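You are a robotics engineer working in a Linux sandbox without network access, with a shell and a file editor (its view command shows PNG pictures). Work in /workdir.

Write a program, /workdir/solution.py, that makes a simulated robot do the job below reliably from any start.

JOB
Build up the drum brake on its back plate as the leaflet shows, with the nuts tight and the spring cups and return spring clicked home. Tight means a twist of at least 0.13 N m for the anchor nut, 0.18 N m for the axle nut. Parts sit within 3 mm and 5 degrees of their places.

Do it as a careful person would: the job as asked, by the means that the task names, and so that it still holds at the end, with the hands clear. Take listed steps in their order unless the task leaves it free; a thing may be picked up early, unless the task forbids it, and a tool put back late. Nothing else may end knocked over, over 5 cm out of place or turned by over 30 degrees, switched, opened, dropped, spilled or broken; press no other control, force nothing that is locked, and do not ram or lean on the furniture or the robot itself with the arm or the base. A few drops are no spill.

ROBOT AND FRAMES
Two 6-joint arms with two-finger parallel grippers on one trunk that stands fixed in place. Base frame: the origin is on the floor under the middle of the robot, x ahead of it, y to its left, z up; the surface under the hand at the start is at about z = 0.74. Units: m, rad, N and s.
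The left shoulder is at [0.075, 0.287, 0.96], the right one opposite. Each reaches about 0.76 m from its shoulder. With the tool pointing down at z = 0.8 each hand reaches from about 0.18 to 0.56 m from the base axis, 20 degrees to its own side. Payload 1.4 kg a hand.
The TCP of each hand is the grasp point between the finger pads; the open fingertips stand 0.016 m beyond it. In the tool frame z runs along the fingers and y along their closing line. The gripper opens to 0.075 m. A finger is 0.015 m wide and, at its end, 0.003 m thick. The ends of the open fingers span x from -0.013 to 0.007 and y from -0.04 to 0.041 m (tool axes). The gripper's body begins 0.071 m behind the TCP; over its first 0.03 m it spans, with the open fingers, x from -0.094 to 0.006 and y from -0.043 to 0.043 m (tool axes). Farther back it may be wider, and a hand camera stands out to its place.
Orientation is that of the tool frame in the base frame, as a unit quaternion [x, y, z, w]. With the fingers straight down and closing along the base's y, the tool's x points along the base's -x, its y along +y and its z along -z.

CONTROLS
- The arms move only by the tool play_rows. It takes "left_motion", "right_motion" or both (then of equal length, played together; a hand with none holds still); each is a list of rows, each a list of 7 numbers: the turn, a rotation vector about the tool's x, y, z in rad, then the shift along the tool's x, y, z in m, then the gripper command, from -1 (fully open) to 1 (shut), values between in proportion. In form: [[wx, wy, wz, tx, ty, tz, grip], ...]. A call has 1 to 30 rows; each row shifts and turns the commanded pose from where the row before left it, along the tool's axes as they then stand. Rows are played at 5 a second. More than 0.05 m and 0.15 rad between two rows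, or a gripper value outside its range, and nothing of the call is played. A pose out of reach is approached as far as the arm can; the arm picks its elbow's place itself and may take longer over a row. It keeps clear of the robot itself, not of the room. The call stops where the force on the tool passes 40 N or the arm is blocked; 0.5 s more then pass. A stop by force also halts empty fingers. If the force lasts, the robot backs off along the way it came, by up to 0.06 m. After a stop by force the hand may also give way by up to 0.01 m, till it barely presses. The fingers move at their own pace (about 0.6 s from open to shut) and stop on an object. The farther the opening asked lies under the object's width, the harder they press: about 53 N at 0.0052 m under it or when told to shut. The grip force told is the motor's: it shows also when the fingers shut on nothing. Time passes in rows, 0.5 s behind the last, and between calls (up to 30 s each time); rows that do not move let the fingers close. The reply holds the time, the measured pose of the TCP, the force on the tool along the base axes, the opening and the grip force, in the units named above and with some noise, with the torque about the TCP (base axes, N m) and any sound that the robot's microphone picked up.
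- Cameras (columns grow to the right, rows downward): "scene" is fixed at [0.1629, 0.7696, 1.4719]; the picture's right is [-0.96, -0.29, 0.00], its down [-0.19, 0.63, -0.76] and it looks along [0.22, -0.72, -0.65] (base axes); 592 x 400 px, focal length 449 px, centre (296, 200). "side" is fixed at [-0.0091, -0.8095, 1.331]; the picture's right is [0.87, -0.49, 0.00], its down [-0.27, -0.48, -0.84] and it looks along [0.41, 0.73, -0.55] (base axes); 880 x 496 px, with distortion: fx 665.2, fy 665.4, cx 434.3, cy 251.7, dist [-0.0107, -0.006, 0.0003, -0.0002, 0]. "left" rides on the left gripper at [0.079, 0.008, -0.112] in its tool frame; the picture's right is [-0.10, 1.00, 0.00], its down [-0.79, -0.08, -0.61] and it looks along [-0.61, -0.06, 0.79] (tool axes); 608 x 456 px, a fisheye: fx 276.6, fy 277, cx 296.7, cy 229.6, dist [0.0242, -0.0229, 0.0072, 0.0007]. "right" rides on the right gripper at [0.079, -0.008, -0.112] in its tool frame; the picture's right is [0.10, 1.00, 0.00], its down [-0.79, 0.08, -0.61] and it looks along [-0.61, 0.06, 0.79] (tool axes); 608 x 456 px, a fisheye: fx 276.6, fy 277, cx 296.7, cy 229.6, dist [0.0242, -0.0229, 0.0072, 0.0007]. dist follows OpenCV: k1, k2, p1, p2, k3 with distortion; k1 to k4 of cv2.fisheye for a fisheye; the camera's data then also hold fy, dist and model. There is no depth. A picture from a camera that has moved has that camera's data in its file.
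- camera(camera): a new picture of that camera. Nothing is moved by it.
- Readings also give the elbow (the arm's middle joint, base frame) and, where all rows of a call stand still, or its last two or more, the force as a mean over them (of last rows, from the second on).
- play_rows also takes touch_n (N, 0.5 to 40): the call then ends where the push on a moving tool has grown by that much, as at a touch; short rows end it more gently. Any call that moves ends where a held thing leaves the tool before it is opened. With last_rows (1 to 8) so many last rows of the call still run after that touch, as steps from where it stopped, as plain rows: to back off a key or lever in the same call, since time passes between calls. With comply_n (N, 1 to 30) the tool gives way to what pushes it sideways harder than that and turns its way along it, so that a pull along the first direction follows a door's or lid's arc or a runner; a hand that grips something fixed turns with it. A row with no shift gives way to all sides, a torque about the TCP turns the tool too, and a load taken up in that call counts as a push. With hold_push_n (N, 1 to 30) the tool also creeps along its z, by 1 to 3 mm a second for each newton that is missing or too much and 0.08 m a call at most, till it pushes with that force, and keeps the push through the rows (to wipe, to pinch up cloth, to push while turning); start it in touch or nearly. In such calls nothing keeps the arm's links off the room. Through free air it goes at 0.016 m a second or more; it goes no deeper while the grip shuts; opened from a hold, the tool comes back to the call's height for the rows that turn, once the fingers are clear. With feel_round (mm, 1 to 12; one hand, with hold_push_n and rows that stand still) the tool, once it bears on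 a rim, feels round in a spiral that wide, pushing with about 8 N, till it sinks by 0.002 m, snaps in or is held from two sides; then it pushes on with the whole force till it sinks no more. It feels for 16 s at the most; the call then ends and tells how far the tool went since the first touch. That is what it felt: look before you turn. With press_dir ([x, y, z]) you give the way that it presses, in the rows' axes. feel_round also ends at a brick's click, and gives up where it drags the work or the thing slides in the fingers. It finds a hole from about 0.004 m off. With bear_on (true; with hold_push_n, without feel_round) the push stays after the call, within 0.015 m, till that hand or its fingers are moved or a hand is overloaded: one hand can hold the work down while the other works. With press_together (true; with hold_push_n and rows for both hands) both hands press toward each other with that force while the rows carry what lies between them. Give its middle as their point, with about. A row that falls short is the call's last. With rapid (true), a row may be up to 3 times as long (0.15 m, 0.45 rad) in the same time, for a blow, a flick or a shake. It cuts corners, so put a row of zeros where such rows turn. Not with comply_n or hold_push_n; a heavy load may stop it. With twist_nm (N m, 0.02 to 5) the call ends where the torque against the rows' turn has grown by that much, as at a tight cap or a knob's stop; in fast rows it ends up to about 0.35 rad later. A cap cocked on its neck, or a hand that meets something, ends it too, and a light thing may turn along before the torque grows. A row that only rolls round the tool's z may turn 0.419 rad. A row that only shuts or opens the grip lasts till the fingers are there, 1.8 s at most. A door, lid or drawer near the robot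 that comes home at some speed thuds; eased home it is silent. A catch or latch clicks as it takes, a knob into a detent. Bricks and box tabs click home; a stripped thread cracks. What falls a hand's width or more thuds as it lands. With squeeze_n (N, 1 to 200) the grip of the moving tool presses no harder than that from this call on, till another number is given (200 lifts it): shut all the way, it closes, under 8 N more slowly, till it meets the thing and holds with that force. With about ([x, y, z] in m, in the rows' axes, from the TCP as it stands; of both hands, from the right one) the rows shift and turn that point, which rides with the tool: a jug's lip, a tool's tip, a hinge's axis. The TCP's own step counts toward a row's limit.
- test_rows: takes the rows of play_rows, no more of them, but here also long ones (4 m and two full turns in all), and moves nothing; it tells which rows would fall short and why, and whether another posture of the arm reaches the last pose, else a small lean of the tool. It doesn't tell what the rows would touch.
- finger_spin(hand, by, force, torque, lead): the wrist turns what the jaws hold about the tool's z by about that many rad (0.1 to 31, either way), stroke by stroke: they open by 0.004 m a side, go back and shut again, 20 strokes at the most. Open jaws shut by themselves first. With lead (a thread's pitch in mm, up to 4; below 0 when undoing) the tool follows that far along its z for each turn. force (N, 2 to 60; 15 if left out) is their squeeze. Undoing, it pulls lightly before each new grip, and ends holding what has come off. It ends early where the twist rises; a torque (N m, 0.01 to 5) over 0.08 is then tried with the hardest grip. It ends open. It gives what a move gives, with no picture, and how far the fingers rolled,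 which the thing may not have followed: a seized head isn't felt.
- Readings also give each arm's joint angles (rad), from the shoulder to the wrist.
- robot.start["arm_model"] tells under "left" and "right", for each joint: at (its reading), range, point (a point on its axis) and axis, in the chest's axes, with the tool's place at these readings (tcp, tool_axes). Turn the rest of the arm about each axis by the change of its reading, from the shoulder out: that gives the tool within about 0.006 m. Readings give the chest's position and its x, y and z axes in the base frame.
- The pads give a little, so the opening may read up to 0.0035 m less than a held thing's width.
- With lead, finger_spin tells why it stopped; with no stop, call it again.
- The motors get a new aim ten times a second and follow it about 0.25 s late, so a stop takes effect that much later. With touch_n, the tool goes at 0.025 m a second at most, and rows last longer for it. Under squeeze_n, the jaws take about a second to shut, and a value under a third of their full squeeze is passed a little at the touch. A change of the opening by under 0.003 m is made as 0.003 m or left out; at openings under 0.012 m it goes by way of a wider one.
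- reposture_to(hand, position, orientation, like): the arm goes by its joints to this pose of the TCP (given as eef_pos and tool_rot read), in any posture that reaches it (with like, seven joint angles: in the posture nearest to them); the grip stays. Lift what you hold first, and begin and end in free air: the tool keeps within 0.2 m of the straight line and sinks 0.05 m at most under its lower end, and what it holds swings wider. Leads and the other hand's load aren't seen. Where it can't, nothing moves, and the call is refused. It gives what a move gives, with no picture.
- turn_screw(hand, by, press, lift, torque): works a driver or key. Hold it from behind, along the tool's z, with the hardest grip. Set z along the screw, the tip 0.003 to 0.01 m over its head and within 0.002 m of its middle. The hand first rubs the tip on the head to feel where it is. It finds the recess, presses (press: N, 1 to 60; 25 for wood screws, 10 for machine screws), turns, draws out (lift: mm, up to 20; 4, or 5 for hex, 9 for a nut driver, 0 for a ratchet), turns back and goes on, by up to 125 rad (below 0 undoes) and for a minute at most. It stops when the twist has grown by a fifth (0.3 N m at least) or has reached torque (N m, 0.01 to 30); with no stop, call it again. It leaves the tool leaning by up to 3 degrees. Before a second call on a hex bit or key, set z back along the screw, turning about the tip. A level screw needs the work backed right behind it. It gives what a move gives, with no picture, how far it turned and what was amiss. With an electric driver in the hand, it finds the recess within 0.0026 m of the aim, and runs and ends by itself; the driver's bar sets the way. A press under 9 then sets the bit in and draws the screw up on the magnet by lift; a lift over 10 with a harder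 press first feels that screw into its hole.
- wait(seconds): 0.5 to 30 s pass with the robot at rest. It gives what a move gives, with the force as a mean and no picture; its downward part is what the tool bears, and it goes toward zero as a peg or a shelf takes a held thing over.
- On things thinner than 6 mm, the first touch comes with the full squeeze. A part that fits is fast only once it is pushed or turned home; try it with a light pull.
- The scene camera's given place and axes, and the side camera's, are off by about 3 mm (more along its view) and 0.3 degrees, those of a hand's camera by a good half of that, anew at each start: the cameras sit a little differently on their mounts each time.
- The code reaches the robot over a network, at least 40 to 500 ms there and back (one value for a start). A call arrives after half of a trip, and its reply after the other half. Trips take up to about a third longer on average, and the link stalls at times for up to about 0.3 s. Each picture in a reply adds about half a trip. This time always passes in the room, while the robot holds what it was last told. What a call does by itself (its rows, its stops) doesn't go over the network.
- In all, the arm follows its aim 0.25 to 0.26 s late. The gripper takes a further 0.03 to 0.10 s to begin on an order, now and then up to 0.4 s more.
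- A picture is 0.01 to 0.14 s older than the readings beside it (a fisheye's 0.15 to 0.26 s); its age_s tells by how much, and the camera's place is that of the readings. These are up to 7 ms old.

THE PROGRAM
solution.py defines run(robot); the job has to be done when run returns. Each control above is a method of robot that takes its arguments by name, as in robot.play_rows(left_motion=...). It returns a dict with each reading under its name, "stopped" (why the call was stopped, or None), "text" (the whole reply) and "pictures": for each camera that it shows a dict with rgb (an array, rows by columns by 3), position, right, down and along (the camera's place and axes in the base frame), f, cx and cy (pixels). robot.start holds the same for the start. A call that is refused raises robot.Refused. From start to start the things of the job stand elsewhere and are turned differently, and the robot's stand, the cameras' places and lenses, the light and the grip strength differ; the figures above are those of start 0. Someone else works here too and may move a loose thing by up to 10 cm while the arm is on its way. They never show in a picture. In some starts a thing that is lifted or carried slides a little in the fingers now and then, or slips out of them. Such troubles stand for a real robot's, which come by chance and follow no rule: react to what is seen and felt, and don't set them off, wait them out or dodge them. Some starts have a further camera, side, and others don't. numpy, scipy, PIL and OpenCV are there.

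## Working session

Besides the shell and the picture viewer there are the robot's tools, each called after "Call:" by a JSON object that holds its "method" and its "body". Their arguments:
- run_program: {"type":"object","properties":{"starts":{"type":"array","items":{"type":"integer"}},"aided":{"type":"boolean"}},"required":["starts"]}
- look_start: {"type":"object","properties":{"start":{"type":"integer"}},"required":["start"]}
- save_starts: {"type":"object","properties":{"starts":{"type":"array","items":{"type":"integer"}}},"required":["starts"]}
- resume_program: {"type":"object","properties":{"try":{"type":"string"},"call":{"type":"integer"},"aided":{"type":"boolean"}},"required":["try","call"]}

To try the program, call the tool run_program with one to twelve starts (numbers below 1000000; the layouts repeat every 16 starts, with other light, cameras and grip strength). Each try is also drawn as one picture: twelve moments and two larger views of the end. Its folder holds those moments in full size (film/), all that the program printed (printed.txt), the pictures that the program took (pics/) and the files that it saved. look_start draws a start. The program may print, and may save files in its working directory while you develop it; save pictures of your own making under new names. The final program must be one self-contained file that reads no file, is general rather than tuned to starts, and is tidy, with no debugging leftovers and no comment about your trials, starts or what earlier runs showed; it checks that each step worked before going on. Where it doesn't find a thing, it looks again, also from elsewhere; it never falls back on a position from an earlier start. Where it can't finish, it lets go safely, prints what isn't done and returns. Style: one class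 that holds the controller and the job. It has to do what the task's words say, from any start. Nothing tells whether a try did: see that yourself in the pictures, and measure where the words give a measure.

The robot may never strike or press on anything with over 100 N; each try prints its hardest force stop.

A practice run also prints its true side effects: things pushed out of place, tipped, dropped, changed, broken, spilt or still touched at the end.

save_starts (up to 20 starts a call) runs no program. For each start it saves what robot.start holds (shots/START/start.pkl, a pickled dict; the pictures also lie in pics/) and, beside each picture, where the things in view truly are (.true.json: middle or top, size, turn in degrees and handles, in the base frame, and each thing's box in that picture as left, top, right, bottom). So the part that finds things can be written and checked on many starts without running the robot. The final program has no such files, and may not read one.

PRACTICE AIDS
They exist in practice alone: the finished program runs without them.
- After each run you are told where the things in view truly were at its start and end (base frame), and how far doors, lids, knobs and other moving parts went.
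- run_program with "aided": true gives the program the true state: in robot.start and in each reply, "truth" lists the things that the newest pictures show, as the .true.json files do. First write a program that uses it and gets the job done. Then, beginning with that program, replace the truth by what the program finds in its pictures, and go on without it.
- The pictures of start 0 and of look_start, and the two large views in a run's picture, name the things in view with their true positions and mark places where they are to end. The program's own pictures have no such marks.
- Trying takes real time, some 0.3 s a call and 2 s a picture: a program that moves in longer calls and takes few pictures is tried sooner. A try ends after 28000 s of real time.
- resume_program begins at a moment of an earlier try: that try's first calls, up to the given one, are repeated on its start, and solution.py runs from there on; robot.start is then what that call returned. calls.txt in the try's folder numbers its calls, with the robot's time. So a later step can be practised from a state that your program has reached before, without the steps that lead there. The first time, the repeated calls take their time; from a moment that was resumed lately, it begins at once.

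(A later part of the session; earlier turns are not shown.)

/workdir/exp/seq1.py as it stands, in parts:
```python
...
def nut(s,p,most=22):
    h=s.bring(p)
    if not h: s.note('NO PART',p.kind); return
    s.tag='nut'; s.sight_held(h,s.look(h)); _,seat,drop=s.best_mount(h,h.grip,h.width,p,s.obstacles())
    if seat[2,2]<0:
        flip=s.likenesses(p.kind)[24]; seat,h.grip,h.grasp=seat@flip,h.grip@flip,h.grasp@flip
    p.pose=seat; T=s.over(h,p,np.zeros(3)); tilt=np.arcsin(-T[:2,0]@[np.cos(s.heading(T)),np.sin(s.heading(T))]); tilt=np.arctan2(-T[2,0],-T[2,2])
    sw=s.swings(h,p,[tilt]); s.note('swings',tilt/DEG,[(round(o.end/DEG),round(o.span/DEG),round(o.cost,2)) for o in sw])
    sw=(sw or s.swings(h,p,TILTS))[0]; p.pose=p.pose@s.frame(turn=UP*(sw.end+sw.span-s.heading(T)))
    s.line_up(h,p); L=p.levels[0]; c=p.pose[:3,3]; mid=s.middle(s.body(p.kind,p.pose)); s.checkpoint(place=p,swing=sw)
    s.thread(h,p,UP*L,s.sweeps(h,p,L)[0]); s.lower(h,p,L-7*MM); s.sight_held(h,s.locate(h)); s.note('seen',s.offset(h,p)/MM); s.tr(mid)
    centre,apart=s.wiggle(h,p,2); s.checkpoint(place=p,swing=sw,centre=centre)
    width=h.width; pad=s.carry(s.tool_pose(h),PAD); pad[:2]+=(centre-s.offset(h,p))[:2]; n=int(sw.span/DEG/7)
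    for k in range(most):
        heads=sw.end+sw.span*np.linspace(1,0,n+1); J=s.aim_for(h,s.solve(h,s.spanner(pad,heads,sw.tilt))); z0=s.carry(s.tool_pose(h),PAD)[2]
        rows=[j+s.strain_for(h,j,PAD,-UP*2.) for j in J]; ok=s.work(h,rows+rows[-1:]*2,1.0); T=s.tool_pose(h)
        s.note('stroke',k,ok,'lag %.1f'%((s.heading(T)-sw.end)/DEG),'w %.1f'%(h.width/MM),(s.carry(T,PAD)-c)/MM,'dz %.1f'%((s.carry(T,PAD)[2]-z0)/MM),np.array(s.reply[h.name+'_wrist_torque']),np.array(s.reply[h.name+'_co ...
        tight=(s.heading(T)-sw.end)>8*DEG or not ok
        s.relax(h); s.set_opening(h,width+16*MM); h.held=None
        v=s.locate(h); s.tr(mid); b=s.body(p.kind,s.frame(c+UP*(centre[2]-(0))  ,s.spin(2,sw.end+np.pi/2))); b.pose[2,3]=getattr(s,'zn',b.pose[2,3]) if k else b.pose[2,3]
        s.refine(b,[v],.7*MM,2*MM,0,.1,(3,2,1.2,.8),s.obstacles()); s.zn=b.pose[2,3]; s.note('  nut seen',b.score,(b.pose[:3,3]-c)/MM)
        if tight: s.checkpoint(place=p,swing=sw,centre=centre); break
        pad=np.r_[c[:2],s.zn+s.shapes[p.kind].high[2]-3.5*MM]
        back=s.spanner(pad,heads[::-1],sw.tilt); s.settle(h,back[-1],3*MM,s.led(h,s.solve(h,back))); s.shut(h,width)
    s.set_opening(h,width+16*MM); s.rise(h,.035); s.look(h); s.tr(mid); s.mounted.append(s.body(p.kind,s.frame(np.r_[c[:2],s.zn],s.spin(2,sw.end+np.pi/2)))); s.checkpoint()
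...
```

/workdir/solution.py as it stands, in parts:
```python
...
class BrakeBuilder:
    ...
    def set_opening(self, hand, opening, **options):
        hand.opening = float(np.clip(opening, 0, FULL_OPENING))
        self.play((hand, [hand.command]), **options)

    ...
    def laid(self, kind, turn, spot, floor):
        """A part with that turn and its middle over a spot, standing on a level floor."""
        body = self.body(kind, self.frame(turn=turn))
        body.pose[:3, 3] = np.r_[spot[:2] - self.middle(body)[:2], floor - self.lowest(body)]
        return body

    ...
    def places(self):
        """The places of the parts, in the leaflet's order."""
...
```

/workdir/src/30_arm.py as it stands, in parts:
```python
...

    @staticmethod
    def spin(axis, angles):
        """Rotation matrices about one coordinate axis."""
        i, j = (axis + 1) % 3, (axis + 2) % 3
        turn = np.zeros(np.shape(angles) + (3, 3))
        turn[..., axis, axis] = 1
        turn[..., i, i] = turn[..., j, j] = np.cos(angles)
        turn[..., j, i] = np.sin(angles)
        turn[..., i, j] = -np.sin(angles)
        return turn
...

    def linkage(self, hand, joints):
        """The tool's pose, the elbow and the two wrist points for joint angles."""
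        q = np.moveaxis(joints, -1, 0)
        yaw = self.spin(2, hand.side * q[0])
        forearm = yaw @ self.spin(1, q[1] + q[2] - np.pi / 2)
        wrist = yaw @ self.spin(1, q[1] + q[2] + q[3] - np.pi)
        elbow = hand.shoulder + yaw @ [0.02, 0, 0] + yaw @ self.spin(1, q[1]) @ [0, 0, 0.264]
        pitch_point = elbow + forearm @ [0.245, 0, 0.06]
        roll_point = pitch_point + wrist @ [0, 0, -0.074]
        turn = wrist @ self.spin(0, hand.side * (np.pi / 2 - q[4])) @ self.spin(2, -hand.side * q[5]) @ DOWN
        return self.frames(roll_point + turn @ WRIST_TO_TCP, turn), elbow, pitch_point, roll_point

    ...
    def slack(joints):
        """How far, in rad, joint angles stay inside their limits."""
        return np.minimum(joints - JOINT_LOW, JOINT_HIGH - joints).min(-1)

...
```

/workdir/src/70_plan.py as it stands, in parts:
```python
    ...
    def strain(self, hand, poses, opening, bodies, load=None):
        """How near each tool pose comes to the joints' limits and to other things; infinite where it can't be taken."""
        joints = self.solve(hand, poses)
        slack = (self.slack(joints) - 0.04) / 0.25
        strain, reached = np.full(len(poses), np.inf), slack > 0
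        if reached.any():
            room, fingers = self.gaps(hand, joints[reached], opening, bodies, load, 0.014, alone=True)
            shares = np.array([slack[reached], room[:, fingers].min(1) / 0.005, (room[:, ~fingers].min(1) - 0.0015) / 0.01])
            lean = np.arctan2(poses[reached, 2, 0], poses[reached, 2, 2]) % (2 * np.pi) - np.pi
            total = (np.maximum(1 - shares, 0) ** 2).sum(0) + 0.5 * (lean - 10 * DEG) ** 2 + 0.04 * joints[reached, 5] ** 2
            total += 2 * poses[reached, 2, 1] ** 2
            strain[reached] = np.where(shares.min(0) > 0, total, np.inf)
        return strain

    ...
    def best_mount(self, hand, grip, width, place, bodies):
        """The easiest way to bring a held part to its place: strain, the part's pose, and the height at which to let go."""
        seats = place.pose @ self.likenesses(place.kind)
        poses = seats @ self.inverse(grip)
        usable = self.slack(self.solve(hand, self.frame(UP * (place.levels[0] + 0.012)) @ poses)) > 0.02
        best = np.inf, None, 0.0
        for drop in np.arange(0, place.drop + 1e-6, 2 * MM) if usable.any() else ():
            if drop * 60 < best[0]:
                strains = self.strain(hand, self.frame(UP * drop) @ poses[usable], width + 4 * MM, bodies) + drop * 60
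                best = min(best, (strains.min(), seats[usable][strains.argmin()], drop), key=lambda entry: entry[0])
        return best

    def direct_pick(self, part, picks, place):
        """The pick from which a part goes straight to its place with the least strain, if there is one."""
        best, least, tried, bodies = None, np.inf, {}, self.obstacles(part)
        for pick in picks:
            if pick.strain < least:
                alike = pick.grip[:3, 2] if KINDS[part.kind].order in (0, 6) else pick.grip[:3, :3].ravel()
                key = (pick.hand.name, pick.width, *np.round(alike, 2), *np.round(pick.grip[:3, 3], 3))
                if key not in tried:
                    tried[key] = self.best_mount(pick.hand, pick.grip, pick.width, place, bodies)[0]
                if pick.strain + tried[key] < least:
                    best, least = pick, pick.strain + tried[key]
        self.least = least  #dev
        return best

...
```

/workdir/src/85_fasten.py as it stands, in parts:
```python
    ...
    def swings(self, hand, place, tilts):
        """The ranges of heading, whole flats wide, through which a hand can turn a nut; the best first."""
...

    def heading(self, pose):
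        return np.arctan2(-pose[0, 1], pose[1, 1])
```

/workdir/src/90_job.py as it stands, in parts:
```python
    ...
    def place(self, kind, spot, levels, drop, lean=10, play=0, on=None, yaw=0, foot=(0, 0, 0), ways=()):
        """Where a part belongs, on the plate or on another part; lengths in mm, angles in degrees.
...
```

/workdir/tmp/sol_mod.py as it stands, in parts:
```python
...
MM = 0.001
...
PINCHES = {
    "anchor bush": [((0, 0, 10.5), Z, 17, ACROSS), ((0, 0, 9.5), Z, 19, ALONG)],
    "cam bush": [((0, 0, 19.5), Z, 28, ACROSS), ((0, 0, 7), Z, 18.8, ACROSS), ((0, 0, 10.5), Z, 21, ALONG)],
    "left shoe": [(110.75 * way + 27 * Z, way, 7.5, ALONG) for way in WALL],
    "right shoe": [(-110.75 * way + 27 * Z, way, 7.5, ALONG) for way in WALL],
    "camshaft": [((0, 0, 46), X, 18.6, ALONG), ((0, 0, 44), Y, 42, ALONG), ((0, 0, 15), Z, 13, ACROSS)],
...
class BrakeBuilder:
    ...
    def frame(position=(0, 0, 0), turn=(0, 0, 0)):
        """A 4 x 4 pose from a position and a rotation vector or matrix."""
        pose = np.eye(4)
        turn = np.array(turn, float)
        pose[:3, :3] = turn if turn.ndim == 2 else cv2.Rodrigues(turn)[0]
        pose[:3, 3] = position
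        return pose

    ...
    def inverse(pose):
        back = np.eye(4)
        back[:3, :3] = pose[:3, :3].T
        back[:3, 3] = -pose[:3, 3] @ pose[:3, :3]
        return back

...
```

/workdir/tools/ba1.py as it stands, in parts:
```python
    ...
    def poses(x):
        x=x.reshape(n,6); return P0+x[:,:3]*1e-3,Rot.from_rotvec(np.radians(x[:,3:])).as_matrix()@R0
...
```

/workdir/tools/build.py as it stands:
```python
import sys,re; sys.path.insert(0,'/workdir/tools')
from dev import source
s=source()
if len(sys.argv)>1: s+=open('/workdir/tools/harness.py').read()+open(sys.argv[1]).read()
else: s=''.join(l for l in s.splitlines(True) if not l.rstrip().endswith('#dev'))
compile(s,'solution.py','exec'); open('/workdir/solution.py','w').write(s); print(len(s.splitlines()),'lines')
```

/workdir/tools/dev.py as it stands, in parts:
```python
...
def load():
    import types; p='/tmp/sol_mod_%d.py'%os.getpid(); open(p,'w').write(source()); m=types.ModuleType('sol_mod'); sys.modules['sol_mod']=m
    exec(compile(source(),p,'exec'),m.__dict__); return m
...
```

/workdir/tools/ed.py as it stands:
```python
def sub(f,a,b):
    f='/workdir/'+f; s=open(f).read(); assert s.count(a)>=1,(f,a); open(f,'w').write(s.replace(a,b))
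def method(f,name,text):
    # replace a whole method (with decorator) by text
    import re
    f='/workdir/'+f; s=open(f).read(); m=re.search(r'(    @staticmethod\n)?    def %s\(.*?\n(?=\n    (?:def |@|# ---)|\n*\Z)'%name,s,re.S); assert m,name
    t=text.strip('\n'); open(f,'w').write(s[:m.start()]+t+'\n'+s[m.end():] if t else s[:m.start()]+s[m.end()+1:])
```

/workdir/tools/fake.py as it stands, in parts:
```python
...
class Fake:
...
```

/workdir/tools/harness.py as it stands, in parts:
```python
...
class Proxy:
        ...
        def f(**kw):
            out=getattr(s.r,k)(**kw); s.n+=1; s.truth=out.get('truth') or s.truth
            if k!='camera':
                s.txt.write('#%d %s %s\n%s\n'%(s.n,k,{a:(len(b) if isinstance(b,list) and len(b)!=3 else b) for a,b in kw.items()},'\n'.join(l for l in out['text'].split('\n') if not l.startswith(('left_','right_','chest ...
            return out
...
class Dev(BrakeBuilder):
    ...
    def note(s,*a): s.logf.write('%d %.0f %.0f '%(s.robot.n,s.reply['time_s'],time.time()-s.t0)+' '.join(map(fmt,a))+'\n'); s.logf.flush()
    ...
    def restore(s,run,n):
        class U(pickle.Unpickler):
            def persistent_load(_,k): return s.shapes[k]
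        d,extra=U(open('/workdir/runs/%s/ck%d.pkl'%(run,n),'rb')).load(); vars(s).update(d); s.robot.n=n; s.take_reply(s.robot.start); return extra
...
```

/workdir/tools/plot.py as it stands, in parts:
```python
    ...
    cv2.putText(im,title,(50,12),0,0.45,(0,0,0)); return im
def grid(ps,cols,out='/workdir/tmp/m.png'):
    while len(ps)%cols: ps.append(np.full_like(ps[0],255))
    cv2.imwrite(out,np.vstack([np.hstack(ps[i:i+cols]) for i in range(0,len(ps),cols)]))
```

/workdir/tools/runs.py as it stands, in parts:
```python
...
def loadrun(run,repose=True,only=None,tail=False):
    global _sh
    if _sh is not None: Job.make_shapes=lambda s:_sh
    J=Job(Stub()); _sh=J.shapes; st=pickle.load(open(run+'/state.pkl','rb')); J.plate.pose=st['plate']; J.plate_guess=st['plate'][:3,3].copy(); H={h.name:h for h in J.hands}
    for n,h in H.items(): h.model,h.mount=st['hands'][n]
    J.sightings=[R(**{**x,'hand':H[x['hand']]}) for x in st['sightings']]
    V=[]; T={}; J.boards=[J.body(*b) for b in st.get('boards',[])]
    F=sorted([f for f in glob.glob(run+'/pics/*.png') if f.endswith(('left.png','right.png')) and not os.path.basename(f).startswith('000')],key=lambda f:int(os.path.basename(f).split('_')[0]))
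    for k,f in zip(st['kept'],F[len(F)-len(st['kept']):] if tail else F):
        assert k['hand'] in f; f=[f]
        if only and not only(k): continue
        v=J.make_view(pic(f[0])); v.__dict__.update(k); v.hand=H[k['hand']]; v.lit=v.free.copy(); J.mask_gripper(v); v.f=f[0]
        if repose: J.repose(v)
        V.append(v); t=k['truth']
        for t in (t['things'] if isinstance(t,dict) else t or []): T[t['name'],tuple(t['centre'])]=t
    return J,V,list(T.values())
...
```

```bash
cd /workdir; cat >> tools/harness.py <<'EOF'
def LAYOUT(s):
    import re
    m=re.search(r'start(\d+)',os.getcwd())
    if m: return int(m.group(1))%16
    d=[np.linalg.norm([np.subtract(pickle.load(open('/workdir/shots/%d/start.pkl'%i,'rb'))[k],s.robot.start[k]) for k in('left_eef_pos','right_eef_pos')]) for i in range(16)]
    return int(np.argmin(d))
EOF
python tools/build.py exp/seq1.py; python -m pyflakes solution.py 2>/dev/null | head; cat > tmp/t40.py <<'EOF'
# dry run of the mounting code from a checkpoint with a kinematic stand-in
import sys; sys.path.insert(0,'/workdir/tools')
from fake import *
g={}; exec(open('/workdir/solution.py').read(),g); os.makedirs('/workdir/tmp/fake',exist_ok=True); os.chdir('/workdir/tmp/fake')
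D=g['Dev']; import types
D.sight_plate=lambda *a,**k:None; D.resight=lambda *a:True; D.sight_held=lambda *a:.3
def shut(s,h,w,squeeze=0): s.set_opening(h,w); return True
D.shut=shut; D.inspect=lambda s,p:[p]; D.refine=lambda s,b,*a:(setattr(b,'amount',0),b)[1]; D.wiggle0=D.wiggle; D.wiggle=lambda s,h,p,f:(s.wiggle0(h,p,f)[0]*[0,0,1],0)
s=D(Fake(10)); s.restore('015_start10',56)
for h in s.hands: h.command=h.joints
s.loose.append(s.laid('camshaft',np.eye(3),np.array([.53,.2]),.752)); s.loose[-1].odds={'camshaft':1}
for i,p in enumerate(s.places()):
    s.note('=====',i,p.kind); t=s.reply['time_s']; import time; t0=time.process_time()
    (g['nut'](s,p,1) if 'nut' in p.kind else g['simple'](s,p)); print(p.kind,round(s.reply['time_s']-t),round(time.process_time()-t0),flush=True)
EOF
export OMP_NUM_THREADS=1 OPENBLAS_NUM_THREADS=1; timeout 500 python tmp/t40.py 2>&1 | tail -30; grep -E "plan|swings|NO" tmp/fake/log.txt
```

```text
2056 lines
anchor bush 67 1
anchor bush 63 0
cam bush 63 1
left shoe 79 0
right shoe 77 0
camshaft 106 1
roller 61 1
roller 112 1
link 67 0
anchor nut 78 1
anchor nut 87 1
steady spring 66 1
steady spring 64 1
cup 80 1
cup 128 2
return spring 123 4
hub 97 0
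washer 60 2
axle nut 75 0
56 0 1 plan anchor bush ('right', np.float64(0.03), -10) False
82 67 1 plan anchor bush ('right', np.float64(0.04), -15) False
106 131 2 plan cam bush ('right', np.float64(0.45), -55) False
130 194 2 plan left shoe ('left', np.float64(0.06), -25) False
158 273 2 plan right shoe ('right', np.float64(0.04), -25) False
186 350 3 plan camshaft ('left', np.float64(0.0), -10) True
199 388 3 plan camshaft ('right', np.float64(0.14), -40) False
224 455 4 plan roller ('right', np.float64(0.22), -45) False
247 516 5 plan roller ('left', np.float64(0.24), -35) True
260 560 6 plan roller ('right', np.float64(0.69), -50) False
285 628 6 plan link ('left', np.float64(0.17), -30) False
310 695 6 plan anchor nut ('right', np.float64(0.42), 0) False
317 717 7 swings -0.36 [(85, 60, np.float64(1.72))]
341 773 7 plan anchor nut ('right', np.float64(0.83), -15) False
347 793 7 swings 15.1 [(-65, 180, np.float64(0.5)), (-35, 120, np.float64(0.65)), (-5, 60, np.float64(1.21))]
373 860 8 plan steady spring ('left', np.float64(0.15), -25) False
397 926 9 plan steady spring ('right', np.float64(0.0), -10) False
421 990 9 plan cup ('left', np.float64(1.02), -25) False
452 1070 10 plan cup ('left', np.float64(0.52), 0) True
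465 1109 11 plan cup ('right', np.float64(0.57), 0) False
497 1198 13 plan return spring ('left', np.float64(0.2), 0) True
510 1238 14 plan return spring ('right', np.float64(0.61), -39) False
542 1321 15 plan hub ('right', np.float64(0.03), -25) False
577 1419 17 plan washer ('right', np.float64(0.02), -20) False
600 1478 17 plan axle nut ('right', np.float64(0.8), -25) False
606 1496 17 swings 25.7 [(-6, 60, np.float64(1.25))]
```

```bash
cd /workdir; python - <<'EOF'
import sys; sys.path.insert(0,'/workdir/tools')
from ed import *
sub('src/70_plan.py','''        usable = self.slack(''','''        if "nut" in place.kind:
            return self.best_nut_mount(hand, seats[np.argmin(poses[:, 2, 2])], grip, width, place)
        usable = self.slack(''')
sub('src/70_plan.py','''    def direct_pick(''','''    def best_nut_mount(self, hand, seat, grip, width, place):
        """Likewise for a nut, which has to be held by its flats and start at the near end of a swing."""
        pose = seat @ self.inverse(grip)
        by_flats = abs(pose[2, 1]) < 0.2 and abs(width - PINCHES[place.kind][0][2] * MM) < 1.8 * MM
        for swing in self.swings(hand, place, [self.tilt(pose)])[:1] if by_flats else ():
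            turn = self.spin(2, swing.end + swing.span - self.heading(pose))
            return swing.cost, self.frame(seat[:3, 3], turn @ seat[:3, :3]), place.drop
        return np.inf, None, 0.0

    def direct_pick(''')
sub('src/85_fasten.py','''
    def heading(self, pose):
        return np.arctan2(-pose[0, 1], pose[1, 1])
''','')
sub('src/30_arm.py','''    def linkage(''','''    @staticmethod
    def heading(pose):
        return np.arctan2(-pose[..., 0, 1], pose[..., 1, 1])

    @staticmethod
    def tilt(pose):
        return np.arctan2(-pose[..., 2, 0], -pose[..., 2, 2])

    def linkage(''')
sub('src/70_plan.py','''            lean = np.arctan2(poses[reached, 2, 0], poses[reached, 2, 2]) % (2 * np.pi) - np.pi
''','''            lean = self.tilt(poses[reached])
''')
sub('exp/seq1.py',"tilt=np.arcsin(-T[:2,0]@[np.cos(s.heading(T)),np.sin(s.heading(T))]); ","")
import numpy as np
for t in (10,35,-20):
    t=np.radians(t); print(np.degrees(np.arctan2(-np.sin(t),-np.cos(t))%(2*np.pi)-np.pi))
EOF
python tools/build.py exp/seq1.py; export OMP_NUM_THREADS=1 OPENBLAS_NUM_THREADS=1; timeout 500 python tmp/t40.py 2>&1 | tail -3; grep -E "plan.*nut|swings|NO" tmp/fake/log.txt
```

```text
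9.99999999999999
34.999999999999986
-20.000000000000004
2072 lines
hub 97 0
washer 60 2
axle nut 80 0
310 695 7 plan anchor nut ('right', np.float64(0.5), -5) False
317 717 7 swings 4.64 [(-75, 180, np.float64(0.56)), (-35, 120, np.float64(0.71)), (40, 60, np.float64(1.26))]
342 780 7 plan anchor nut ('right', np.float64(0.83), -15) False
348 800 8 swings 15.1 [(-65, 180, np.float64(0.5)), (-35, 120, np.float64(0.65)), (-5, 60, np.float64(1.21))]
601 1485 18 plan axle nut ('right', np.float64(1.02), -40) False
607 1502 18 swings 40.7 [(-36, 120, np.float64(0.79)), (-6, 60, np.float64(1.35))]
```

Call:
{"method": "run_program", "body": {"starts": [26,31,22,27], "aided": true}}

```text
start 26: the program ran to its end; ended at 1557 s after 562 calls; force stops 0; side effects: none; picture: runs/016_start26/film.png
truly, at the start (base frame, m): anchor bush middle [0.406, -0.029, 0.75], turned 171.0 degrees; left trailer brakeshoe middle [0.601, 0.261, 0.769], turned -90.0 degrees; cam roller middle [0.626, 0.345, 0.747], turned -113.0 degrees; blue steady spring middle [0.565, 0.123, 0.759], turned -90.0 degrees; anchor bush middle [0.603, -0.327, 0.762], turned 99.0 degrees; right trailer brakeshoe middle [0.611, -0.407, 0.769], turned -89.0 degrees; cam roller middle [0.516, -0.268, 0.759], turned 39.0 degrees; blue steady spring middle [0.575, -0.269, 0.759], turned -89.0 degrees; flanged cam bush middle [0.436, 0.273, 0.762], turned -127.0 degrees; brake camshaft middle [0.674, 0.116, 0.777], turned -167.0 degrees; anchor link middle [0.457, 0.142, 0.762], turned -90.0 degrees; alloy hub middle [0.442, -0.41, 0.778], turned -89.0 degrees; black axle washer middle [0.441, -0.285, 0.762], turned -89.0 degrees; spring cup middle [0.444, 0.382, 0.744], turned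 74.0 degrees; anchor nut middle [0.372, -0.018, 0.745], turned -6.0 degrees; spring cup middle [0.381, -0.093, 0.744], turned 112.0 degrees
truly, at the end (base frame, m): anchor bush middle [0.475, -0.051, 0.8], turned 97.0 degrees; left trailer brakeshoe middle [0.555, -0.014, 0.807], turned -90.0 degrees; cam roller middle [0.626, 0.345, 0.747], turned -113.0 degrees; blue steady spring middle [0.565, 0.123, 0.759], turned -91.0 degrees; anchor bush middle [0.475, -0.099, 0.8], turned 110.0 degrees; right trailer brakeshoe middle [0.554, -0.135, 0.807], turned -89.0 degrees; cam roller middle [0.516, -0.268, 0.759], turned 39.0 degrees; blue steady spring middle [0.575, -0.269, 0.759], turned -89.0 degrees; flanged cam bush middle [0.637, -0.075, 0.788], turned -83.0 degrees; brake camshaft middle [0.674, 0.116, 0.777], turned -167.0 degrees; anchor link middle [0.475, -0.075, 0.812], turned -89.0 degrees; alloy hub middle [0.441, -0.41, 0.778], turned -89.0 degrees; black axle washer middle [0.441, -0.285, 0.762], turned -89.0 degrees; spring cup middle [0.444, 0.382, 0.744], turned 74.0 degrees; anchor nut middle [0.475, -0.051, 0.82], turned -159.0 degrees; spring cup middle [0.381, -0.093, 0.744], turned 112.0 degrees

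start 31: the program ran to its end; ended at 1232 s after 455 calls; force stops 0; side effects: left roller is still touched; picture: runs/016_start31/film.png
truly, at the start (base frame, m): anchor bush middle [0.266, 0.094, 0.75], turned -78.0 degrees; left trailer brakeshoe middle [0.514, 0.363, 0.769], turned -90.0 degrees; cam roller middle [0.616, 0.28, 0.759], turned 93.0 degrees; blue steady spring middle [0.48, 0.225, 0.759], turned -90.0 degrees; anchor bush middle [0.393, -0.184, 0.762], turned -13.0 degrees; right trailer brakeshoe middle [0.514, -0.313, 0.769], turned -90.0 degrees; cam roller middle [0.414, -0.138, 0.759], turned 120.0 degrees; blue steady spring middle [0.48, -0.175, 0.759], turned -90.0 degrees; flanged cam bush middle [0.371, 0.308, 0.762], turned -91.0 degrees; brake camshaft middle [0.412, 0.463, 0.765], turned 130.0 degrees; anchor link middle [0.372, 0.243, 0.762], turned -90.0 degrees; alloy hub middle [0.345, -0.315, 0.778], turned -90.0 degrees; black axle washer middle [0.345, -0.19, 0.762], turned -90.0 degrees; spring cup middle [0.323, 0.499, 0.744], turned 3.0 degrees; anchor nut middle [0.53, 0.21, 0.757], turned -11.0 degrees; spring cup middle [0.506, -0.121, 0.744], turned 6.0 degrees
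truly, at the end (base frame, m): anchor bush middle [0.375, 0.001, 0.8], turned -76.0 degrees; left trailer brakeshoe middle [0.455, 0.087, 0.807], turned -89.0 degrees; cam roller middle [0.536, 0.005, 0.831], turned 22.0 degrees; blue steady spring middle [0.48, 0.225, 0.759], turned -90.0 degrees; anchor bush middle [0.375, 0.049, 0.8], turned 9.0 degrees; right trailer brakeshoe middle [0.514, -0.313, 0.769], turned -90.0 degrees; cam roller middle [0.538, 0.051, 0.816], turned 77.0 degrees; blue steady spring middle [0.48, -0.175, 0.759], turned -90.0 degrees; flanged cam bush middle [0.537, 0.025, 0.788], turned -143.0 degrees; brake camshaft middle [0.536, 0.026, 0.8], turned 100.0 degrees; anchor link middle [0.372, 0.243, 0.762], turned -90.0 degrees; alloy hub middle [0.345, -0.315, 0.778], turned -90.0 degrees; black axle washer middle [0.345, -0.19, 0.762], turned -90.0 degrees; spring cup middle [0.323, 0.499, 0.744], turned 3.0 degrees; anchor nut middle [0.53, 0.21, 0.757], turned -11.0 degrees; spring cup middle [0.506, -0.121, 0.744], turned 6.0 degrees
; s.checkpoint(place=p); raise SystemError('not on')
                                                 ^^^^^^^^^^^^^^^^^^^^^^^^^^^
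SystemError: not on

start 22: the program ran to its end; ended at 1353 s after 524 calls; force stops 0; side effects: none; picture: runs/016_start22/film.png
truly, at the start (base frame, m): anchor bush middle [0.499, 0.175, 0.762], turned 105.0 degrees; left trailer brakeshoe middle [0.514, 0.263, 0.769], turned -90.0 degrees; cam roller middle [0.635, 0.276, 0.747], turned 171.0 degrees; blue steady spring middle [0.48, 0.125, 0.759], turned -90.0 degrees; anchor bush middle [0.589, -0.314, 0.762], turned -4.0 degrees; right trailer brakeshoe middle [0.502, -0.424, 0.769], turned -91.0 degrees; cam roller middle [0.348, -0.246, 0.759], turned 71.0 degrees; blue steady spring middle [0.47, -0.285, 0.759], turned -91.0 degrees; flanged cam bush middle [0.367, 0.342, 0.75], turned 95.0 degrees; brake camshaft middle [0.302, -0.001, 0.765], turned 174.0 degrees; anchor link middle [0.372, 0.143, 0.762], turned -90.0 degrees; alloy hub middle [0.312, -0.391, 0.778], turned -160.0 degrees; black axle washer middle [0.335, -0.298, 0.762], turned -91.0 degrees; spring cup middle [0.335, 0.167, 0.756], turned 72.0 degrees; anchor nut middle [0.567, 0.358, 0.745], turned 123.0 degrees; spring cup middle [0.523, -0.225, 0.744], turned 11.0 degrees
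truly, at the end (base frame, m): anchor bush middle [0.499, 0.175, 0.762], turned 105.0 degrees; left trailer brakeshoe middle [0.514, 0.263, 0.769], turned -90.0 degrees; cam roller middle [0.635, 0.276, 0.747], turned 171.0 degrees; blue steady spring middle [0.48, 0.125, 0.759], turned -90.0 degrees; anchor bush middle [0.589, -0.314, 0.762], turned -4.0 degrees; right trailer brakeshoe middle [0.502, -0.424, 0.769], turned -91.0 degrees; cam roller middle [0.348, -0.246, 0.759], turned 71.0 degrees; blue steady spring middle [0.47, -0.285, 0.759], turned -91.0 degrees; flanged cam bush middle [0.367, 0.342, 0.75], turned 95.0 degrees; brake camshaft middle [0.302, -0.001, 0.765], turned 174.0 degrees; anchor link middle [0.409, -0.032, 0.792], turned -110.0 degrees; alloy hub middle [0.312, -0.391, 0.778], turned -160.0 degrees; black axle washer middle [0.335, -0.298, 0.762], turned -91.0 degrees; spring cup middle [0.335, 0.167, 0.756], turned 72.0 degrees; anchor nut middle [0.417, -0.01, 0.819], turned 171.0 degrees; spring cup middle [0.523, -0.225, 0.744], turned 11.0 degrees

start 27: the program ran to its end; ended at 601 s after 219 calls; force stops 0; side effects: none; picture: runs/016_start27/film.png
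truly, at the start (base frame, m): anchor bush middle [0.355, 0.203, 0.75], turned 155.0 degrees; left trailer brakeshoe middle [0.556, 0.433, 0.769], turned -88.0 degrees; cam roller middle [0.591, 0.228, 0.747], turned -49.0 degrees; blue steady spring middle [0.526, 0.294, 0.759], turned -88.0 degrees; anchor bush middle [0.466, -0.157, 0.762], turned 143.0 degrees; right trailer brakeshoe middle [0.554, -0.263, 0.769], turned -92.0 degrees; cam roller middle [0.379, -0.086, 0.759], turned 44.0 degrees; blue steady spring middle [0.525, -0.124, 0.759], turned -92.0 degrees; flanged cam bush middle [0.398, 0.533, 0.75], turned -16.0 degrees; brake camshaft middle [0.558, 0.39, 0.777], turned -88.0 degrees; anchor link middle [0.418, 0.308, 0.762], turned -88.0 degrees; alloy hub middle [0.348, -0.243, 0.778], turned 175.0 degrees; black axle washer middle [0.389, -0.134, 0.762], turned -92.0 degrees; spring cup middle [0.354, 0.134, 0.744], turned 85.0 degrees; anchor nut middle [0.388, 0.391, 0.757], turned 48.0 degrees; spring cup middle [0.428, -0.3, 0.756], turned -46.0 degrees
truly, at the end (base frame, m): anchor bush middle [0.355, 0.203, 0.75], turned 155.0 degrees; left trailer brakeshoe middle [0.556, 0.433, 0.769], turned -88.0 degrees; cam roller middle [0.591, 0.228, 0.747], turned -49.0 degrees; blue steady spring middle [0.503, 0.163, 0.797], turned -116.0 degrees; anchor bush middle [0.466, -0.157, 0.762], turned 143.0 degrees; right trailer brakeshoe middle [0.554, -0.263, 0.769], turned -92.0 degrees; cam roller middle [0.379, -0.086, 0.759], turned 44.0 degrees; blue steady spring middle [0.525, -0.124, 0.759], turned -92.0 degrees; flanged cam bush middle [0.398, 0.533, 0.75], turned -16.0 degrees; brake camshaft middle [0.558, 0.39, 0.777], turned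 -88.0 degrees; anchor link middle [0.418, 0.308, 0.762], turned -88.0 degrees; alloy hub middle [0.505, 0.075, 0.842], turned -157.0 degrees; black axle washer middle [0.504, 0.075, 0.87], turned -77.0 degrees; spring cup middle [0.505, 0.163, 0.828], turned -139.0 degrees; anchor nut middle [0.388, 0.391, 0.757], turned 48.0 degrees; spring cup middle [0.428, -0.3, 0.756], turned -46.0 degrees
```

```bash
cd /workdir; cat > tools/lg.sh <<'EOF'
#!/bin/bash
# usage: lg.sh run [from-regex]
sed -n "/${2:-=====}/,\$p" /workdir/runs/$1/log.txt | grep -v -E " (settle|sight|route|large|CHECKPOINT|stock|board|calibrated) " | cut -d' ' -f1,4- | cut -c1-${W:-170}
EOF
chmod +x tools/lg.sh; tools/lg.sh 016_start27; tail -1 runs/016_start*/log.txt
```

```text
52 ===== 11 steady spring
56 inspected steady spring [0.5175 0.3052 0.7582] 1.71e-06 0.488 steady spring/0:0.49 steady spring/90:0.28 steady spring/90:0.26
56 plan steady spring ('left', np.float64(0.22), 0) False
59 resight steady spring 0.39 [-1.10 0.42 -0.30]
65 shut left 15.6 14.7 53.7
67 held steady spring 0.248 55.8 [-1.17 -0.12 1.24 0.08 -0.24 0.01]
69 held steady spring 0.252 54.9 [-1.20 -0.17 1.33 0.06 -0.46 0.01]
69 offset [1.85 0.90 13.00]
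72 held steady spring 0.239 54.9 [-1.04 -0.13 1.10 0.04 -0.43 0.01]
72 offset [1.01 -0.99 8.00]
75 touched [-4.84 1.29 -0.04] [0.8775 -0.4796 0]
76 swept [-4.03 -0.62 -23.39]
77 lowered [-2.97 -1.78 -0.14] 9
82 wiggled [-0.88 -0.53 -5.19] 8.43 [3.88 -2.86 1.17] [-3.77 0.69 -0.05] [1.45 3.94 -1.58] [-1.57 -1.77 0.47]
83 lowered [-3.49 0.15 -8.19] 0
83 PUT steady spring True
87 check steady spring -0.0165 76.2 [-0.95 -0.12 -1.67] [0.0002 -0.0027 0]
87   TRUE blue steady spring [2.15 -10.06 -19.85] 0 None
87 ===== 13 cup
91 inspected cup [0.3488 0.1383 0.7446] 0 0.436 cup/0:0.43 cup/180:0.31 cup/180:0.31
91 plan cup ('left', np.float64(0.58), 0) False
94 resight cup 0.377 [-1.69 0.90 1.00]
97 shut left 18.8 17.8 54.1
99 held cup 0.308 89.1 [-0.05 -0.01 -0.07 0.03 -1.41 0.00]
102 held cup 0.368 90.4 [-0.78 -0.21 0.22 -0.02 1.55 0.01]
102 offset [0.44 -0.67 12.94]
104 held cup 0.375 90.5 [-0.53 -0.21 -0.14 -0.08 1.05 0.01]
104 offset [0.35 0.73 5.58]
106 touched [-3.25 -2.05 -0.01] [0.8541 0.52 -0]
107 swept [0.51 -0.15 -5.66]
108 lowered [0.34 -0.21 4.22] 0
113 wiggled [-0.47 0.95 4.38] 2.5 [0.9525 0.2414 -0.1881] [-1.13 -0.18 0.14] [-0.8542 0.7899 0.2115] [1.03 -0.85 -0.16]
113 PUT cup True
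114 press 4 True [-0.59 -1.12 4.31] [-3.10 1.10 2.10] False
115 press 7 True [0.06 -0.60 3.83] [-0.40 0.30 5.70] False
116 press 10 True [-0.19 -0.52 3.03] [3.40 -0.90 10.50] False
117 press 13 True [0.02 -0.43 2.23] [1.80 -1.00 10.50] False
118 press 16 True [0.2663 0.8813 0.7205] [0.50 -0.60 13.20] False
119 press 19 True [-0.1789 -0.4383 0.0162] [-1.30 0.30 16.80] False
120 press 22 True [-0.0305 -0.24 -0.4882] [3.20 -0.40 20.10] False
124 check cup 0.384 114 [-0.02 -0.65 1.67] [-0.0087 -0.0012 0]
124   TRUE spring cup [4.16 -10.06 2.00] 0 None
124 ===== 16 hub
129 inspected hub [0.3532 -0.237 0.7797] 1.48e-06 0.683 hub/0:0.64
129 plan hub ('left', np.float64(0.1), -35) False
134 resight hub 0.569 [-4.99 -4.39 4.86]
137 shut left 46.6 47.6 54.1
139 held hub 0.541 611 [0.41 -0.12 0.04 0.15 -0.09 -0.11]
145 held hub 0.142 618 [1.89 0.00 -1.72 -0.75 1.76 0.55]
145 offset [-5.05 2.71 3.65]
148 held hub 0.148 618 [1.45 0.03 -1.08 -0.55 1.68 0.40]
148 offset [-0.98 0.56 4.53]
150 touched [-2.50 2.25 -6.25] [0.8778 -0.479 -0]
151 swept [-2.15 2.03 -15.86]
152 lowered [-2.35 2.45 52.73] 58
157 wiggled [-0.50 0.32 52.94] 6.17 [3.31 -1.15 0.91] [-2.58 0.66 -1.84] [0.91 2.70 -0.34] [-1.64 -2.21 1.26]
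158 lowered [-2.26 1.35 51.19] 54
160 touched [0.23 -0.35 -5.78] [0.8778 -0.479 -0]
161 swept [-0.57 -0.41 -13.56]
162 lowered [-0.50 0.18 30.60] 36
167 wiggled [0.01 -0.14 30.61] 2.06 [1.01 -0.51 1.17] [-0.6037 0.7719 0.7028] [-0.0468 0.7018 -0.6741] [-0.36 -0.96 -1.20]
168 lowered [0.68 0.64 2.38] 0
168 PUT hub True
172 check hub 0.65 567 [0.2827 0.5699 0.7482] [0.2097 0.0319 -0]
172   TRUE alloy hub [2.12 -10.09 -1.55] 0 None
172 ===== 17 washer
177 inspected washer [0.392 -0.1269 0.7641] 0 0.52 washer/0:0.34 cup/180:0.28 cup/0:0.23
177 plan washer ('left', np.float64(0.03), -15) False
184 resight washer 0.475 [-1.30 -3.91 -0.30]
190 shut left 36 33.9 53.9
192 held washer 0.38 150 [0.38 -0.07 0.31 0.22 1.24 -0.07]
198 held washer 0.423 150 [0.83 -0.27 -0.41 -0.12 1.31 -0.01]
198 offset [-2.97 2.10 9.76]
200 held washer 0.401 150 [0.83 -0.30 -0.41 -0.15 1.33 -0.01]
200 offset [1.55 -0.53 5.54]
202 touched [-5.94 3.28 -0.95] [0.8773 -0.4799 -0]
203 swept [-0.25 0.55 -19.20]
204 lowered [-0.58 -0.09 1.51] 6
209 wiggled [-0.30 -1.38 0.68] 3.42 [1.55 -0.36 0.98] [-1.82 0.23 -0.95] [0.57 1.05 1.33] [-0.30 -0.92 -1.36]
210 lowered [-1.35 -2.19 -1.12] 0
210 PUT washer True
214 check washer 0.238 98 [-0.37 -0.92 -2.46] [0.0869 0.0345 -0]
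214   TRUE black axle washer [1.11 -10.09 -1.65] 0 None
214 ===== 18 axle nut
219 inspected axle nut [0.6526 -0.1634 0.756] 8.54e-07 0.524 axle nut/0:0.52 anchor bush/0:0.14 cam bush/180:0.10
219 plan axle nut None False
219 NO PART axle nut
219 end 601 69.6tail: option used in invalid context -- 1
```

```bash
cd /workdir; tools/lg.sh 016_start22 | grep -v " shut " | head -150 | cut -c1-130
```

```text
55 ===== 8 link
59 inspected link [0.3631 0.1481 0.7652] 0.825 0.458 link/0:0.30
59 plan link ('right', np.float64(0.06), -20) False
65 resight link 0.422 [0.19 2.07 -0.34]
76 inspected link [0.3629 0.1479 0.7644] 0 0.506 link/1:0.46
76 plan link ('right', np.float64(0.12), -20) False
81 resight link 0.397 [0.07 3.15 0.71]
93 inspected link [0.363 0.1478 0.7645] 0 0.497 link/1:0.45
93 plan link ('right', np.float64(0.1), -20) False
99 resight link 0.423 [0.08 2.63 1.10]
104 held link 0.368 156 [-0.16 0.15 0.13 -0.13 0.39 -0.13]
107 held link 0.318 157 [0.06 0.16 0.19 -0.15 0.12 -0.04]
107 offset [1.10 -0.24 12.21]
109 held link 0.342 158 [0.25 0.12 -0.05 -0.24 0.17 0.01]
109 offset [-0.18 -0.86 6.19]
111 touched [-6.74 -0.88 -0.68] [1.00 0.00 0.00]
112 swept [-1.11 -1.50 -14.37]
113 lowered [-0.82 -1.62 3.16] 5
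118 wiggled [-0.42 -1.29 2.34] 3.5 [-0.71 1.78 -0.34] [0.64 -1.45 0.05] [-1.53 0.16 -0.17] [1.59 -0.50 0.46]
119 lowered [-0.66 -1.49 -2.41] 0
119 PUT link True
123 check link 0.0199 144 [-1.67 -0.43 -1.29] [0.0081 -0.0018 0.3488]
123   TRUE anchor link [1.95 -5.47 -21.57] 0 None
123 ===== 9 anchor nut
128 inspected anchor nut [0.5557 0.3674 0.7448] 8.54e-07 0.51 anchor nut/0:0.51 cup/180:0.28 cup/180:0.28
128 plan anchor nut ('left', np.float64(0.63), -5) False
130 resight anchor nut 0.463 [1.39 0.67 -0.47]
136 held anchor nut 0.273 61.5 [0.71 -0.34 -0.12 -0.07 0.31 -0.03]
136 swings 5.31 [(-138, 180, np.float64(0.49)), (-113, 120, np.float64(0.65)), (-83, 60, np.float64(1.22))]
139 held anchor nut 0.107 62.8 [0.27 -0.22 0.50 0.01 0.57 0.03]
139 offset [1.67 0.25 10.55]
142 held anchor nut 0.132 62.8 [0.27 -0.25 0.55 0.00 0.74 0.00]
142 offset [-0.31 1.25 4.11]
147 touched [-2.97 -2.74 -0.20] [0.7425 0.6698 -0]
148 swept [1.08 1.00 -3.10]
149 lowered [1.04 1.58 8.69] 5
150 held anchor nut 0.177 56.3 [0.61 -0.47 0.58 -0.05 0.46 0.02]
150 seen [1.03 0.76 7.97]
150   TRUE anchor nut [3.39 -5.47 7.03] 0 None
155 wiggled [0.13 0.44 8.01] 3.63 [1.05 0.97 -0.25] [-1.21 -1.86 0.08] [-0.6091 0.9482 0.1135] [0.7664 -0.0514 0.0638]
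157 stroke 0 True lag 0.0 w 15.9 [-2.33 -2.35 15.98] dz -0.6 [0.14 -0.06 0] [-1.50 -1.10 1.80]
160   TRUE anchor nut [3.39 -5.47 7.03] 0 None
160   nut seen 0.354 [-0.05 -0.12 9.14]
168 stroke 1 True lag 1.0 w 16.1 [-1.71 -2.54 15.00] dz -0.7 [0.1 0.01 0.04] [0.90 -1.20 2.30]
171   TRUE anchor nut [3.39 -5.47 6.03] 0 None
171   nut seen 0.4 [-0.01 0.07 8.53]
177 stroke 2 True lag 0.3 w 16.1 [-0.29 -0.78 13.50] dz -0.7 [0.1 0.07 0.05] [0.80 -1.60 1.10]
180   TRUE anchor nut [3.39 -5.47 5.03] 0 None
180   nut seen 0.462 [0.08 -0.04 7.95]
186 stroke 3 True lag 0.7 w 15.9 [-0.94 -1.21 17.41] dz -0.8 [0.06 0.07 0.07] [-1.00 0.30 2.40]
189   TRUE anchor nut [3.39 -5.47 4.03] 0 None
189   nut seen 0.427 [-0.04 0.07 7.20]
195 stroke 4 True lag 0.6 w 15.9 [-0.73 -1.17 14.05] dz -0.0 [0.15 0.1 -0.01] [0.30 0.10 2.30]
198   TRUE anchor nut [3.39 -5.47 4.03] 0 None
198   nut seen 0.407 [0.05 0.10 6.47]
204 stroke 5 True lag 0.8 w 16.1 [1.25 0.19 9.97] dz -0.2 [0.05 0.01 0.05] [1.70 -1.70 1.70]
207   TRUE anchor nut [3.39 -5.47 3.03] 0 None
207   nut seen 0.415 [0.01 0.28 5.74]
213 stroke 6 True lag 0.6 w 15.9 [0.12 -0.24 13.46] dz -0.4 [0.06 0.01 0.03] [-1.00 1.30 1.50]
216   TRUE anchor nut [3.39 -5.47 2.03] 0 None
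216   nut seen 0.333 [0.20 0.15 5.31]
223 stroke 7 True lag 0.4 w 16.1 [0.99 0.29 8.40] dz -0.1 [0.13 0.08 0.03] [1.10 -0.70 -0.10]
226   TRUE anchor nut [3.39 -5.47 1.03] 0 None
226   nut seen 0.42 [0.09 0.33 4.30]
232 stroke 8 True lag 0.9 w 16.1 [0.92 0.40 12.75] dz -0.1 [0.08 0.04 0.05] [0.20 -0.10 2.30]
235   TRUE anchor nut [3.39 -5.47 1.03] 0 None
235   nut seen 0.391 [0.11 0.14 3.69]
241 stroke 9 True lag 0.8 w 15.9 [-0.33 -0.34 11.50] dz -0.6 [0.07 0.07 0.03] [0.40 -0.70 2.10]
244   TRUE anchor nut [3.39 -5.47 0.03] 0 None
244   nut seen 0.408 [0.10 -0.20 3.30]
250 stroke 10 True lag 0.5 w 15.9 [-0.07 -0.68 10.25] dz -0.5 [0.01 -0.08 0.04] [0.80 -1.70 2.40]
253   TRUE anchor nut [3.39 -5.47 -0.97] 0 None
253   nut seen 0.384 [0.11 0.80 1.81]
259 stroke 11 True lag 1.5 w 16.1 [-0.15 0.21 9.14] dz -0.2 [0.02 0.05 0.18] [-0.10 0.00 2.60]
262   TRUE anchor nut [3.39 -5.47 -1.97] 0 None
262   nut seen 0.393 [-0.2291 0.9067 0.1551]
269 stopped stopped in row 5 (left hand): the held thing left the tool; the commanded pose is now the measured one
269 stroke 12 False lag 0.8 w 0.0 [-2.09 7.37 -3.76] dz -10.7 [0.05 0 0.05] [1.40 -2.20 0.00]
272   nut seen 0.0229 [0.33 0.01 -1.59]
275 ===== 18 axle nut
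280 inspected axle nut [0.2871 -0.2763 0.7585] 1.21e-06 0.48 axle nut/0:0.48 anchor bush/0:0.26 anchor bush/0:0.25
280 plan axle nut ('right', np.float64(0.5), -5) False
282 resight axle nut 0.481 [0.0102 -0.414 -0.2513]
288 held axle nut 0.381 96.8 [-0.04 0.29 0.34 0.15 0.58 0.00]
288 swings 5.58 [(-59, 180, np.float64(0.66)), (-29, 120, np.float64(0.79)), (1, 60, np.float64(1.36))]
291 held axle nut 0.376 97.8 [-0.14 0.26 0.93 0.03 -0.38 0.01]
291 offset [-0.40 0.29 12.72]
293 held axle nut 0.374 96.8 [-0.28 0.29 0.99 0.24 0.44 -0.03]
293 offset [-0.73 -1.07 6.20]
295 touched [-3.22 -6.39 -14.22] [-0.5086 0.861 -0]
296 swept [-4.18 -3.61 -20.57]
297 lowered [-8.48 -6.05 -0.69] 6.8
298 held axle nut 0.284 78.6 [-0.23 0.12 0.86 0.02 0.14 -0.04]
298 seen [-8.35 -5.99 -0.57]
303 wiggled [-10.50 -8.61 -8.77] 36.1 [-8.78 11.31 -2.50] [8.69 -11.19 2.33] [-15.00 -10.05 -2.48] [15.09 9.93 2.65]
305 stroke 0 True lag 1.0 w 23.0 [-13.38 -12.36 -21.01] dz -8.6 [0.01 -0.01 0.03] [-0.4 0.4 -0.7]
308   nut seen -0.00195 [-0.00 0.00 -8.80]
314 stroke 1 True lag 1.2 w 0.0 [-3.94 -2.67 -8.69] dz -10.9 [0.02 0 0.04] [0.6 0.7 -0.4]
317   nut seen 0.000531 [-0.03 0.04 -9.05]
323 stroke 2 True lag 1.0 w 0.0 [-2.60 -2.05 -7.56] dz -5.2 [0.02 -0.03 0.03] [0.1 0.8 -0.3]
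326   nut seen 0.000478 [0.01 -0.02 -8.90]
332 stroke 3 True lag 1.4 w 0.0 [-2.57 -2.88 -8.80] dz -11.3 [-0.01 0.01 0.03] [-0.9 -0.4 -0.6]
335   nut seen 0.0024 [0.01 0.04 -9.04]
344 stroke 4 True lag 1.8 w 0.0 [-8.22 1.70 -7.93] dz -5.8 [0.01 -0.01 0.03] [0.3 0.5 0.4]
347   nut seen -0.000179 [-0.01 0.01 -9.12]
354 stroke 5 True lag 1.2 w 0.0 [-4.38 -1.45 -10.33] dz -11.5 [-0.03 -0.03 0.06] [-0.3 0.3 0.4]
357   nut seen -0.00161 [0.01 -0.04 -8.92]
363 stroke 6 True lag 1.3 w 0.0 [-2.38 -0.80 -8.44] dz -7.3 [0 0 0.03] [0.5 -0.3 -0.2]
366   nut seen 0.00106 [-0.01 0.03 -9.09]
372 stroke 7 True lag 1.4 w 0.0 [-3.05 1.01 -9.22] dz -9.8 [0.03 0.04 0.04] [-0.4 -0.9 -0.8]
375   nut seen 0.000145 [-0.01 0.00 -9.14]
381 stroke 8 True lag 1.1 w 0.0 [0.72 -1.16 -8.39] dz -8.4 [-0.02 0.01 0.04] [2.30 1.80 0.90]
384   nut seen 0.000408 [-0.00 -0.01 -9.10]
393 stroke 9 True lag 1.4 w 0.0 [-4.31 2.29 -7.14] dz -6.0 [-0.02 -0.03 0.02] [0.6 0.2 -0.4]
396   nut seen 2.89e-05 [0.03 -0.01 -8.93]
402 stroke 10 True lag 1.3 w 0.0 [-4.05 -1.51 -9.43] dz -10.4 [-0.02 0.02 -0.01] [0.30 -0.10 -1.20]
405   nut seen 0.000839 [-0.03 0.03 -9.20]
411 stroke 11 True lag 1.4 w 0.0 [-2.85 -1.04 -8.68] dz -9.7 [-0.01 0.01 0.02] [-1.10 -0.60 -0.80]
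414   nut seen -0.000873 [-0.01 0.03 -9.35]
420 stroke 12 True lag 1.0 w 0.0 [-1.87 -1.16 -9.11] dz -9.7 [0.01 0 0.07] [1.10 0.30 0.40]
423   nut seen 0.00146 [0.01 0.02 -9.39]
429 stroke 13 True lag 1.2 w 0.0 [-0.52 -0.61 -10.03] dz -10.7 [0.02 0.02 0.03] [1.80 -0.30 0.00]
432   nut seen -1.74e-05 [0.00 0.00 -9.38]
438 stroke 14 True lag 1.2 w 0.0 [-4.69 -2.85 -12.53] dz -14.0 [0.06 -0.02 0.05] [0.2 -0.2 -0.4]
441   nut seen -0.00123 [-0.00 -0.01 -9.35]
450 stroke 15 True lag 1.4 w 0.0 [-2.88 -0.20 -10.21] dz -8.2 [-0.01 0.01 0.04] [1.50 1.00 0.10]
453   nut seen 0.00209 [-0.01 0.01 -9.41]
459 stroke 16 True lag 1.4 w 0.0 [-3.78 -1.16 -8.60] dz -7.3 [0.03 0.02 0.03] [-1.40 -1.00 -0.80]
462   nut seen 0.0021 [-0.00 -0.00 -9.43]
468 stroke 17 True lag 1.6 w 0.0 [-2.69 2.01 -10.09] dz -12.1 [-0.01 0 0.04] [-0.6 -0.3 -0.8]
471   nut seen 0.00112 [-0.00 0.03 -9.58]
480 stroke 18 True lag 1.3 w 0.0 [-2.47 0.08 -9.48] dz -10.9 [-0.01 -0.02 0.03] [0 0.3 -0.1]
483   nut seen -0.000889 [-0.00 0.01 -9.63]
492 stroke 19 True lag 1.4 w 0.0 [-6.15 -2.33 -9.20] dz -4.9 [0.02 0.02 0.02] [1.40 0.40 0.40]
495   nut seen -7.66e-05 [0.00 0.02 -9.70]
501 stroke 20 True lag 1.1 w 0.0 [-3.47 -3.04 -11.80] dz -13.6 [-0.03 -0.02 0.05] [-0.80 -0.30 -1.10]
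504   nut seen 0.00228 [-0.01 0.02 -9.84]
511 stroke 21 True lag 1.4 w 0.0 [-2.76 -1.33 -9.33] dz -9.6 [0.01 0.02 0.04] [2.20 0.40 0.00]
514   nut seen -0.000164 [-0.01 0.01 -9.89]
524 end 1353 72.6
```

```bash
cd /workdir; cat > tools/show.py <<'EOF'
# usage: show.py run n1 n2 ... [crop x0,y0,x1,y1 via CROP] ; shows the hand pictures taken at those call numbers
import sys,glob,os,cv2,numpy as np,pickle
run='/workdir/runs/'+sys.argv[1]; st=pickle.load(open(run+'/state.pkl','rb'))
F=sorted([f for f in glob.glob(run+'/pics/*.png') if f.endswith(('left.png','right.png')) and not os.path.basename(f).startswith('000')],key=lambda f:int(os.path.basename(f).split('_')[0]))
K=st['kept']; F=F[len(F)-len(K):]; x0,y0,x1,y1=map(int,os.environ.get('CROP','200,150,400,330').split(',')); sc=float(os.environ.get('S',2)); ims=[]
for n in map(int,sys.argv[2:]):
    i=int(np.argmin([abs(k['n']-n) for k in K])); im=cv2.imread(F[i])[y0:y1,x0:x1]; im=(255*(im/255.)**.75).astype(np.uint8)
    im=cv2.resize(im,None,fx=sc,fy=sc,interpolation=cv2.INTER_CUBIC); cv2.putText(im,'%d %s'%(K[i]['n'],K[i]['tag']),(3,14),0,.5,(0,0,255),1); ims.append(im)
c=int(os.environ.get('C',3)); ims+=[ims[0]*0]*(-len(ims)%c if len(ims)>c else 0); cv2.imwrite('/workdir/tmp/m.png',np.vstack([np.hstack(ims[i:i+c]) for i in range(0,len(ims),c)]))
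EOF
python tools/show.py 016_start22 123 150 262 272 293 298 308 317 524
```

```text
(no output)
```

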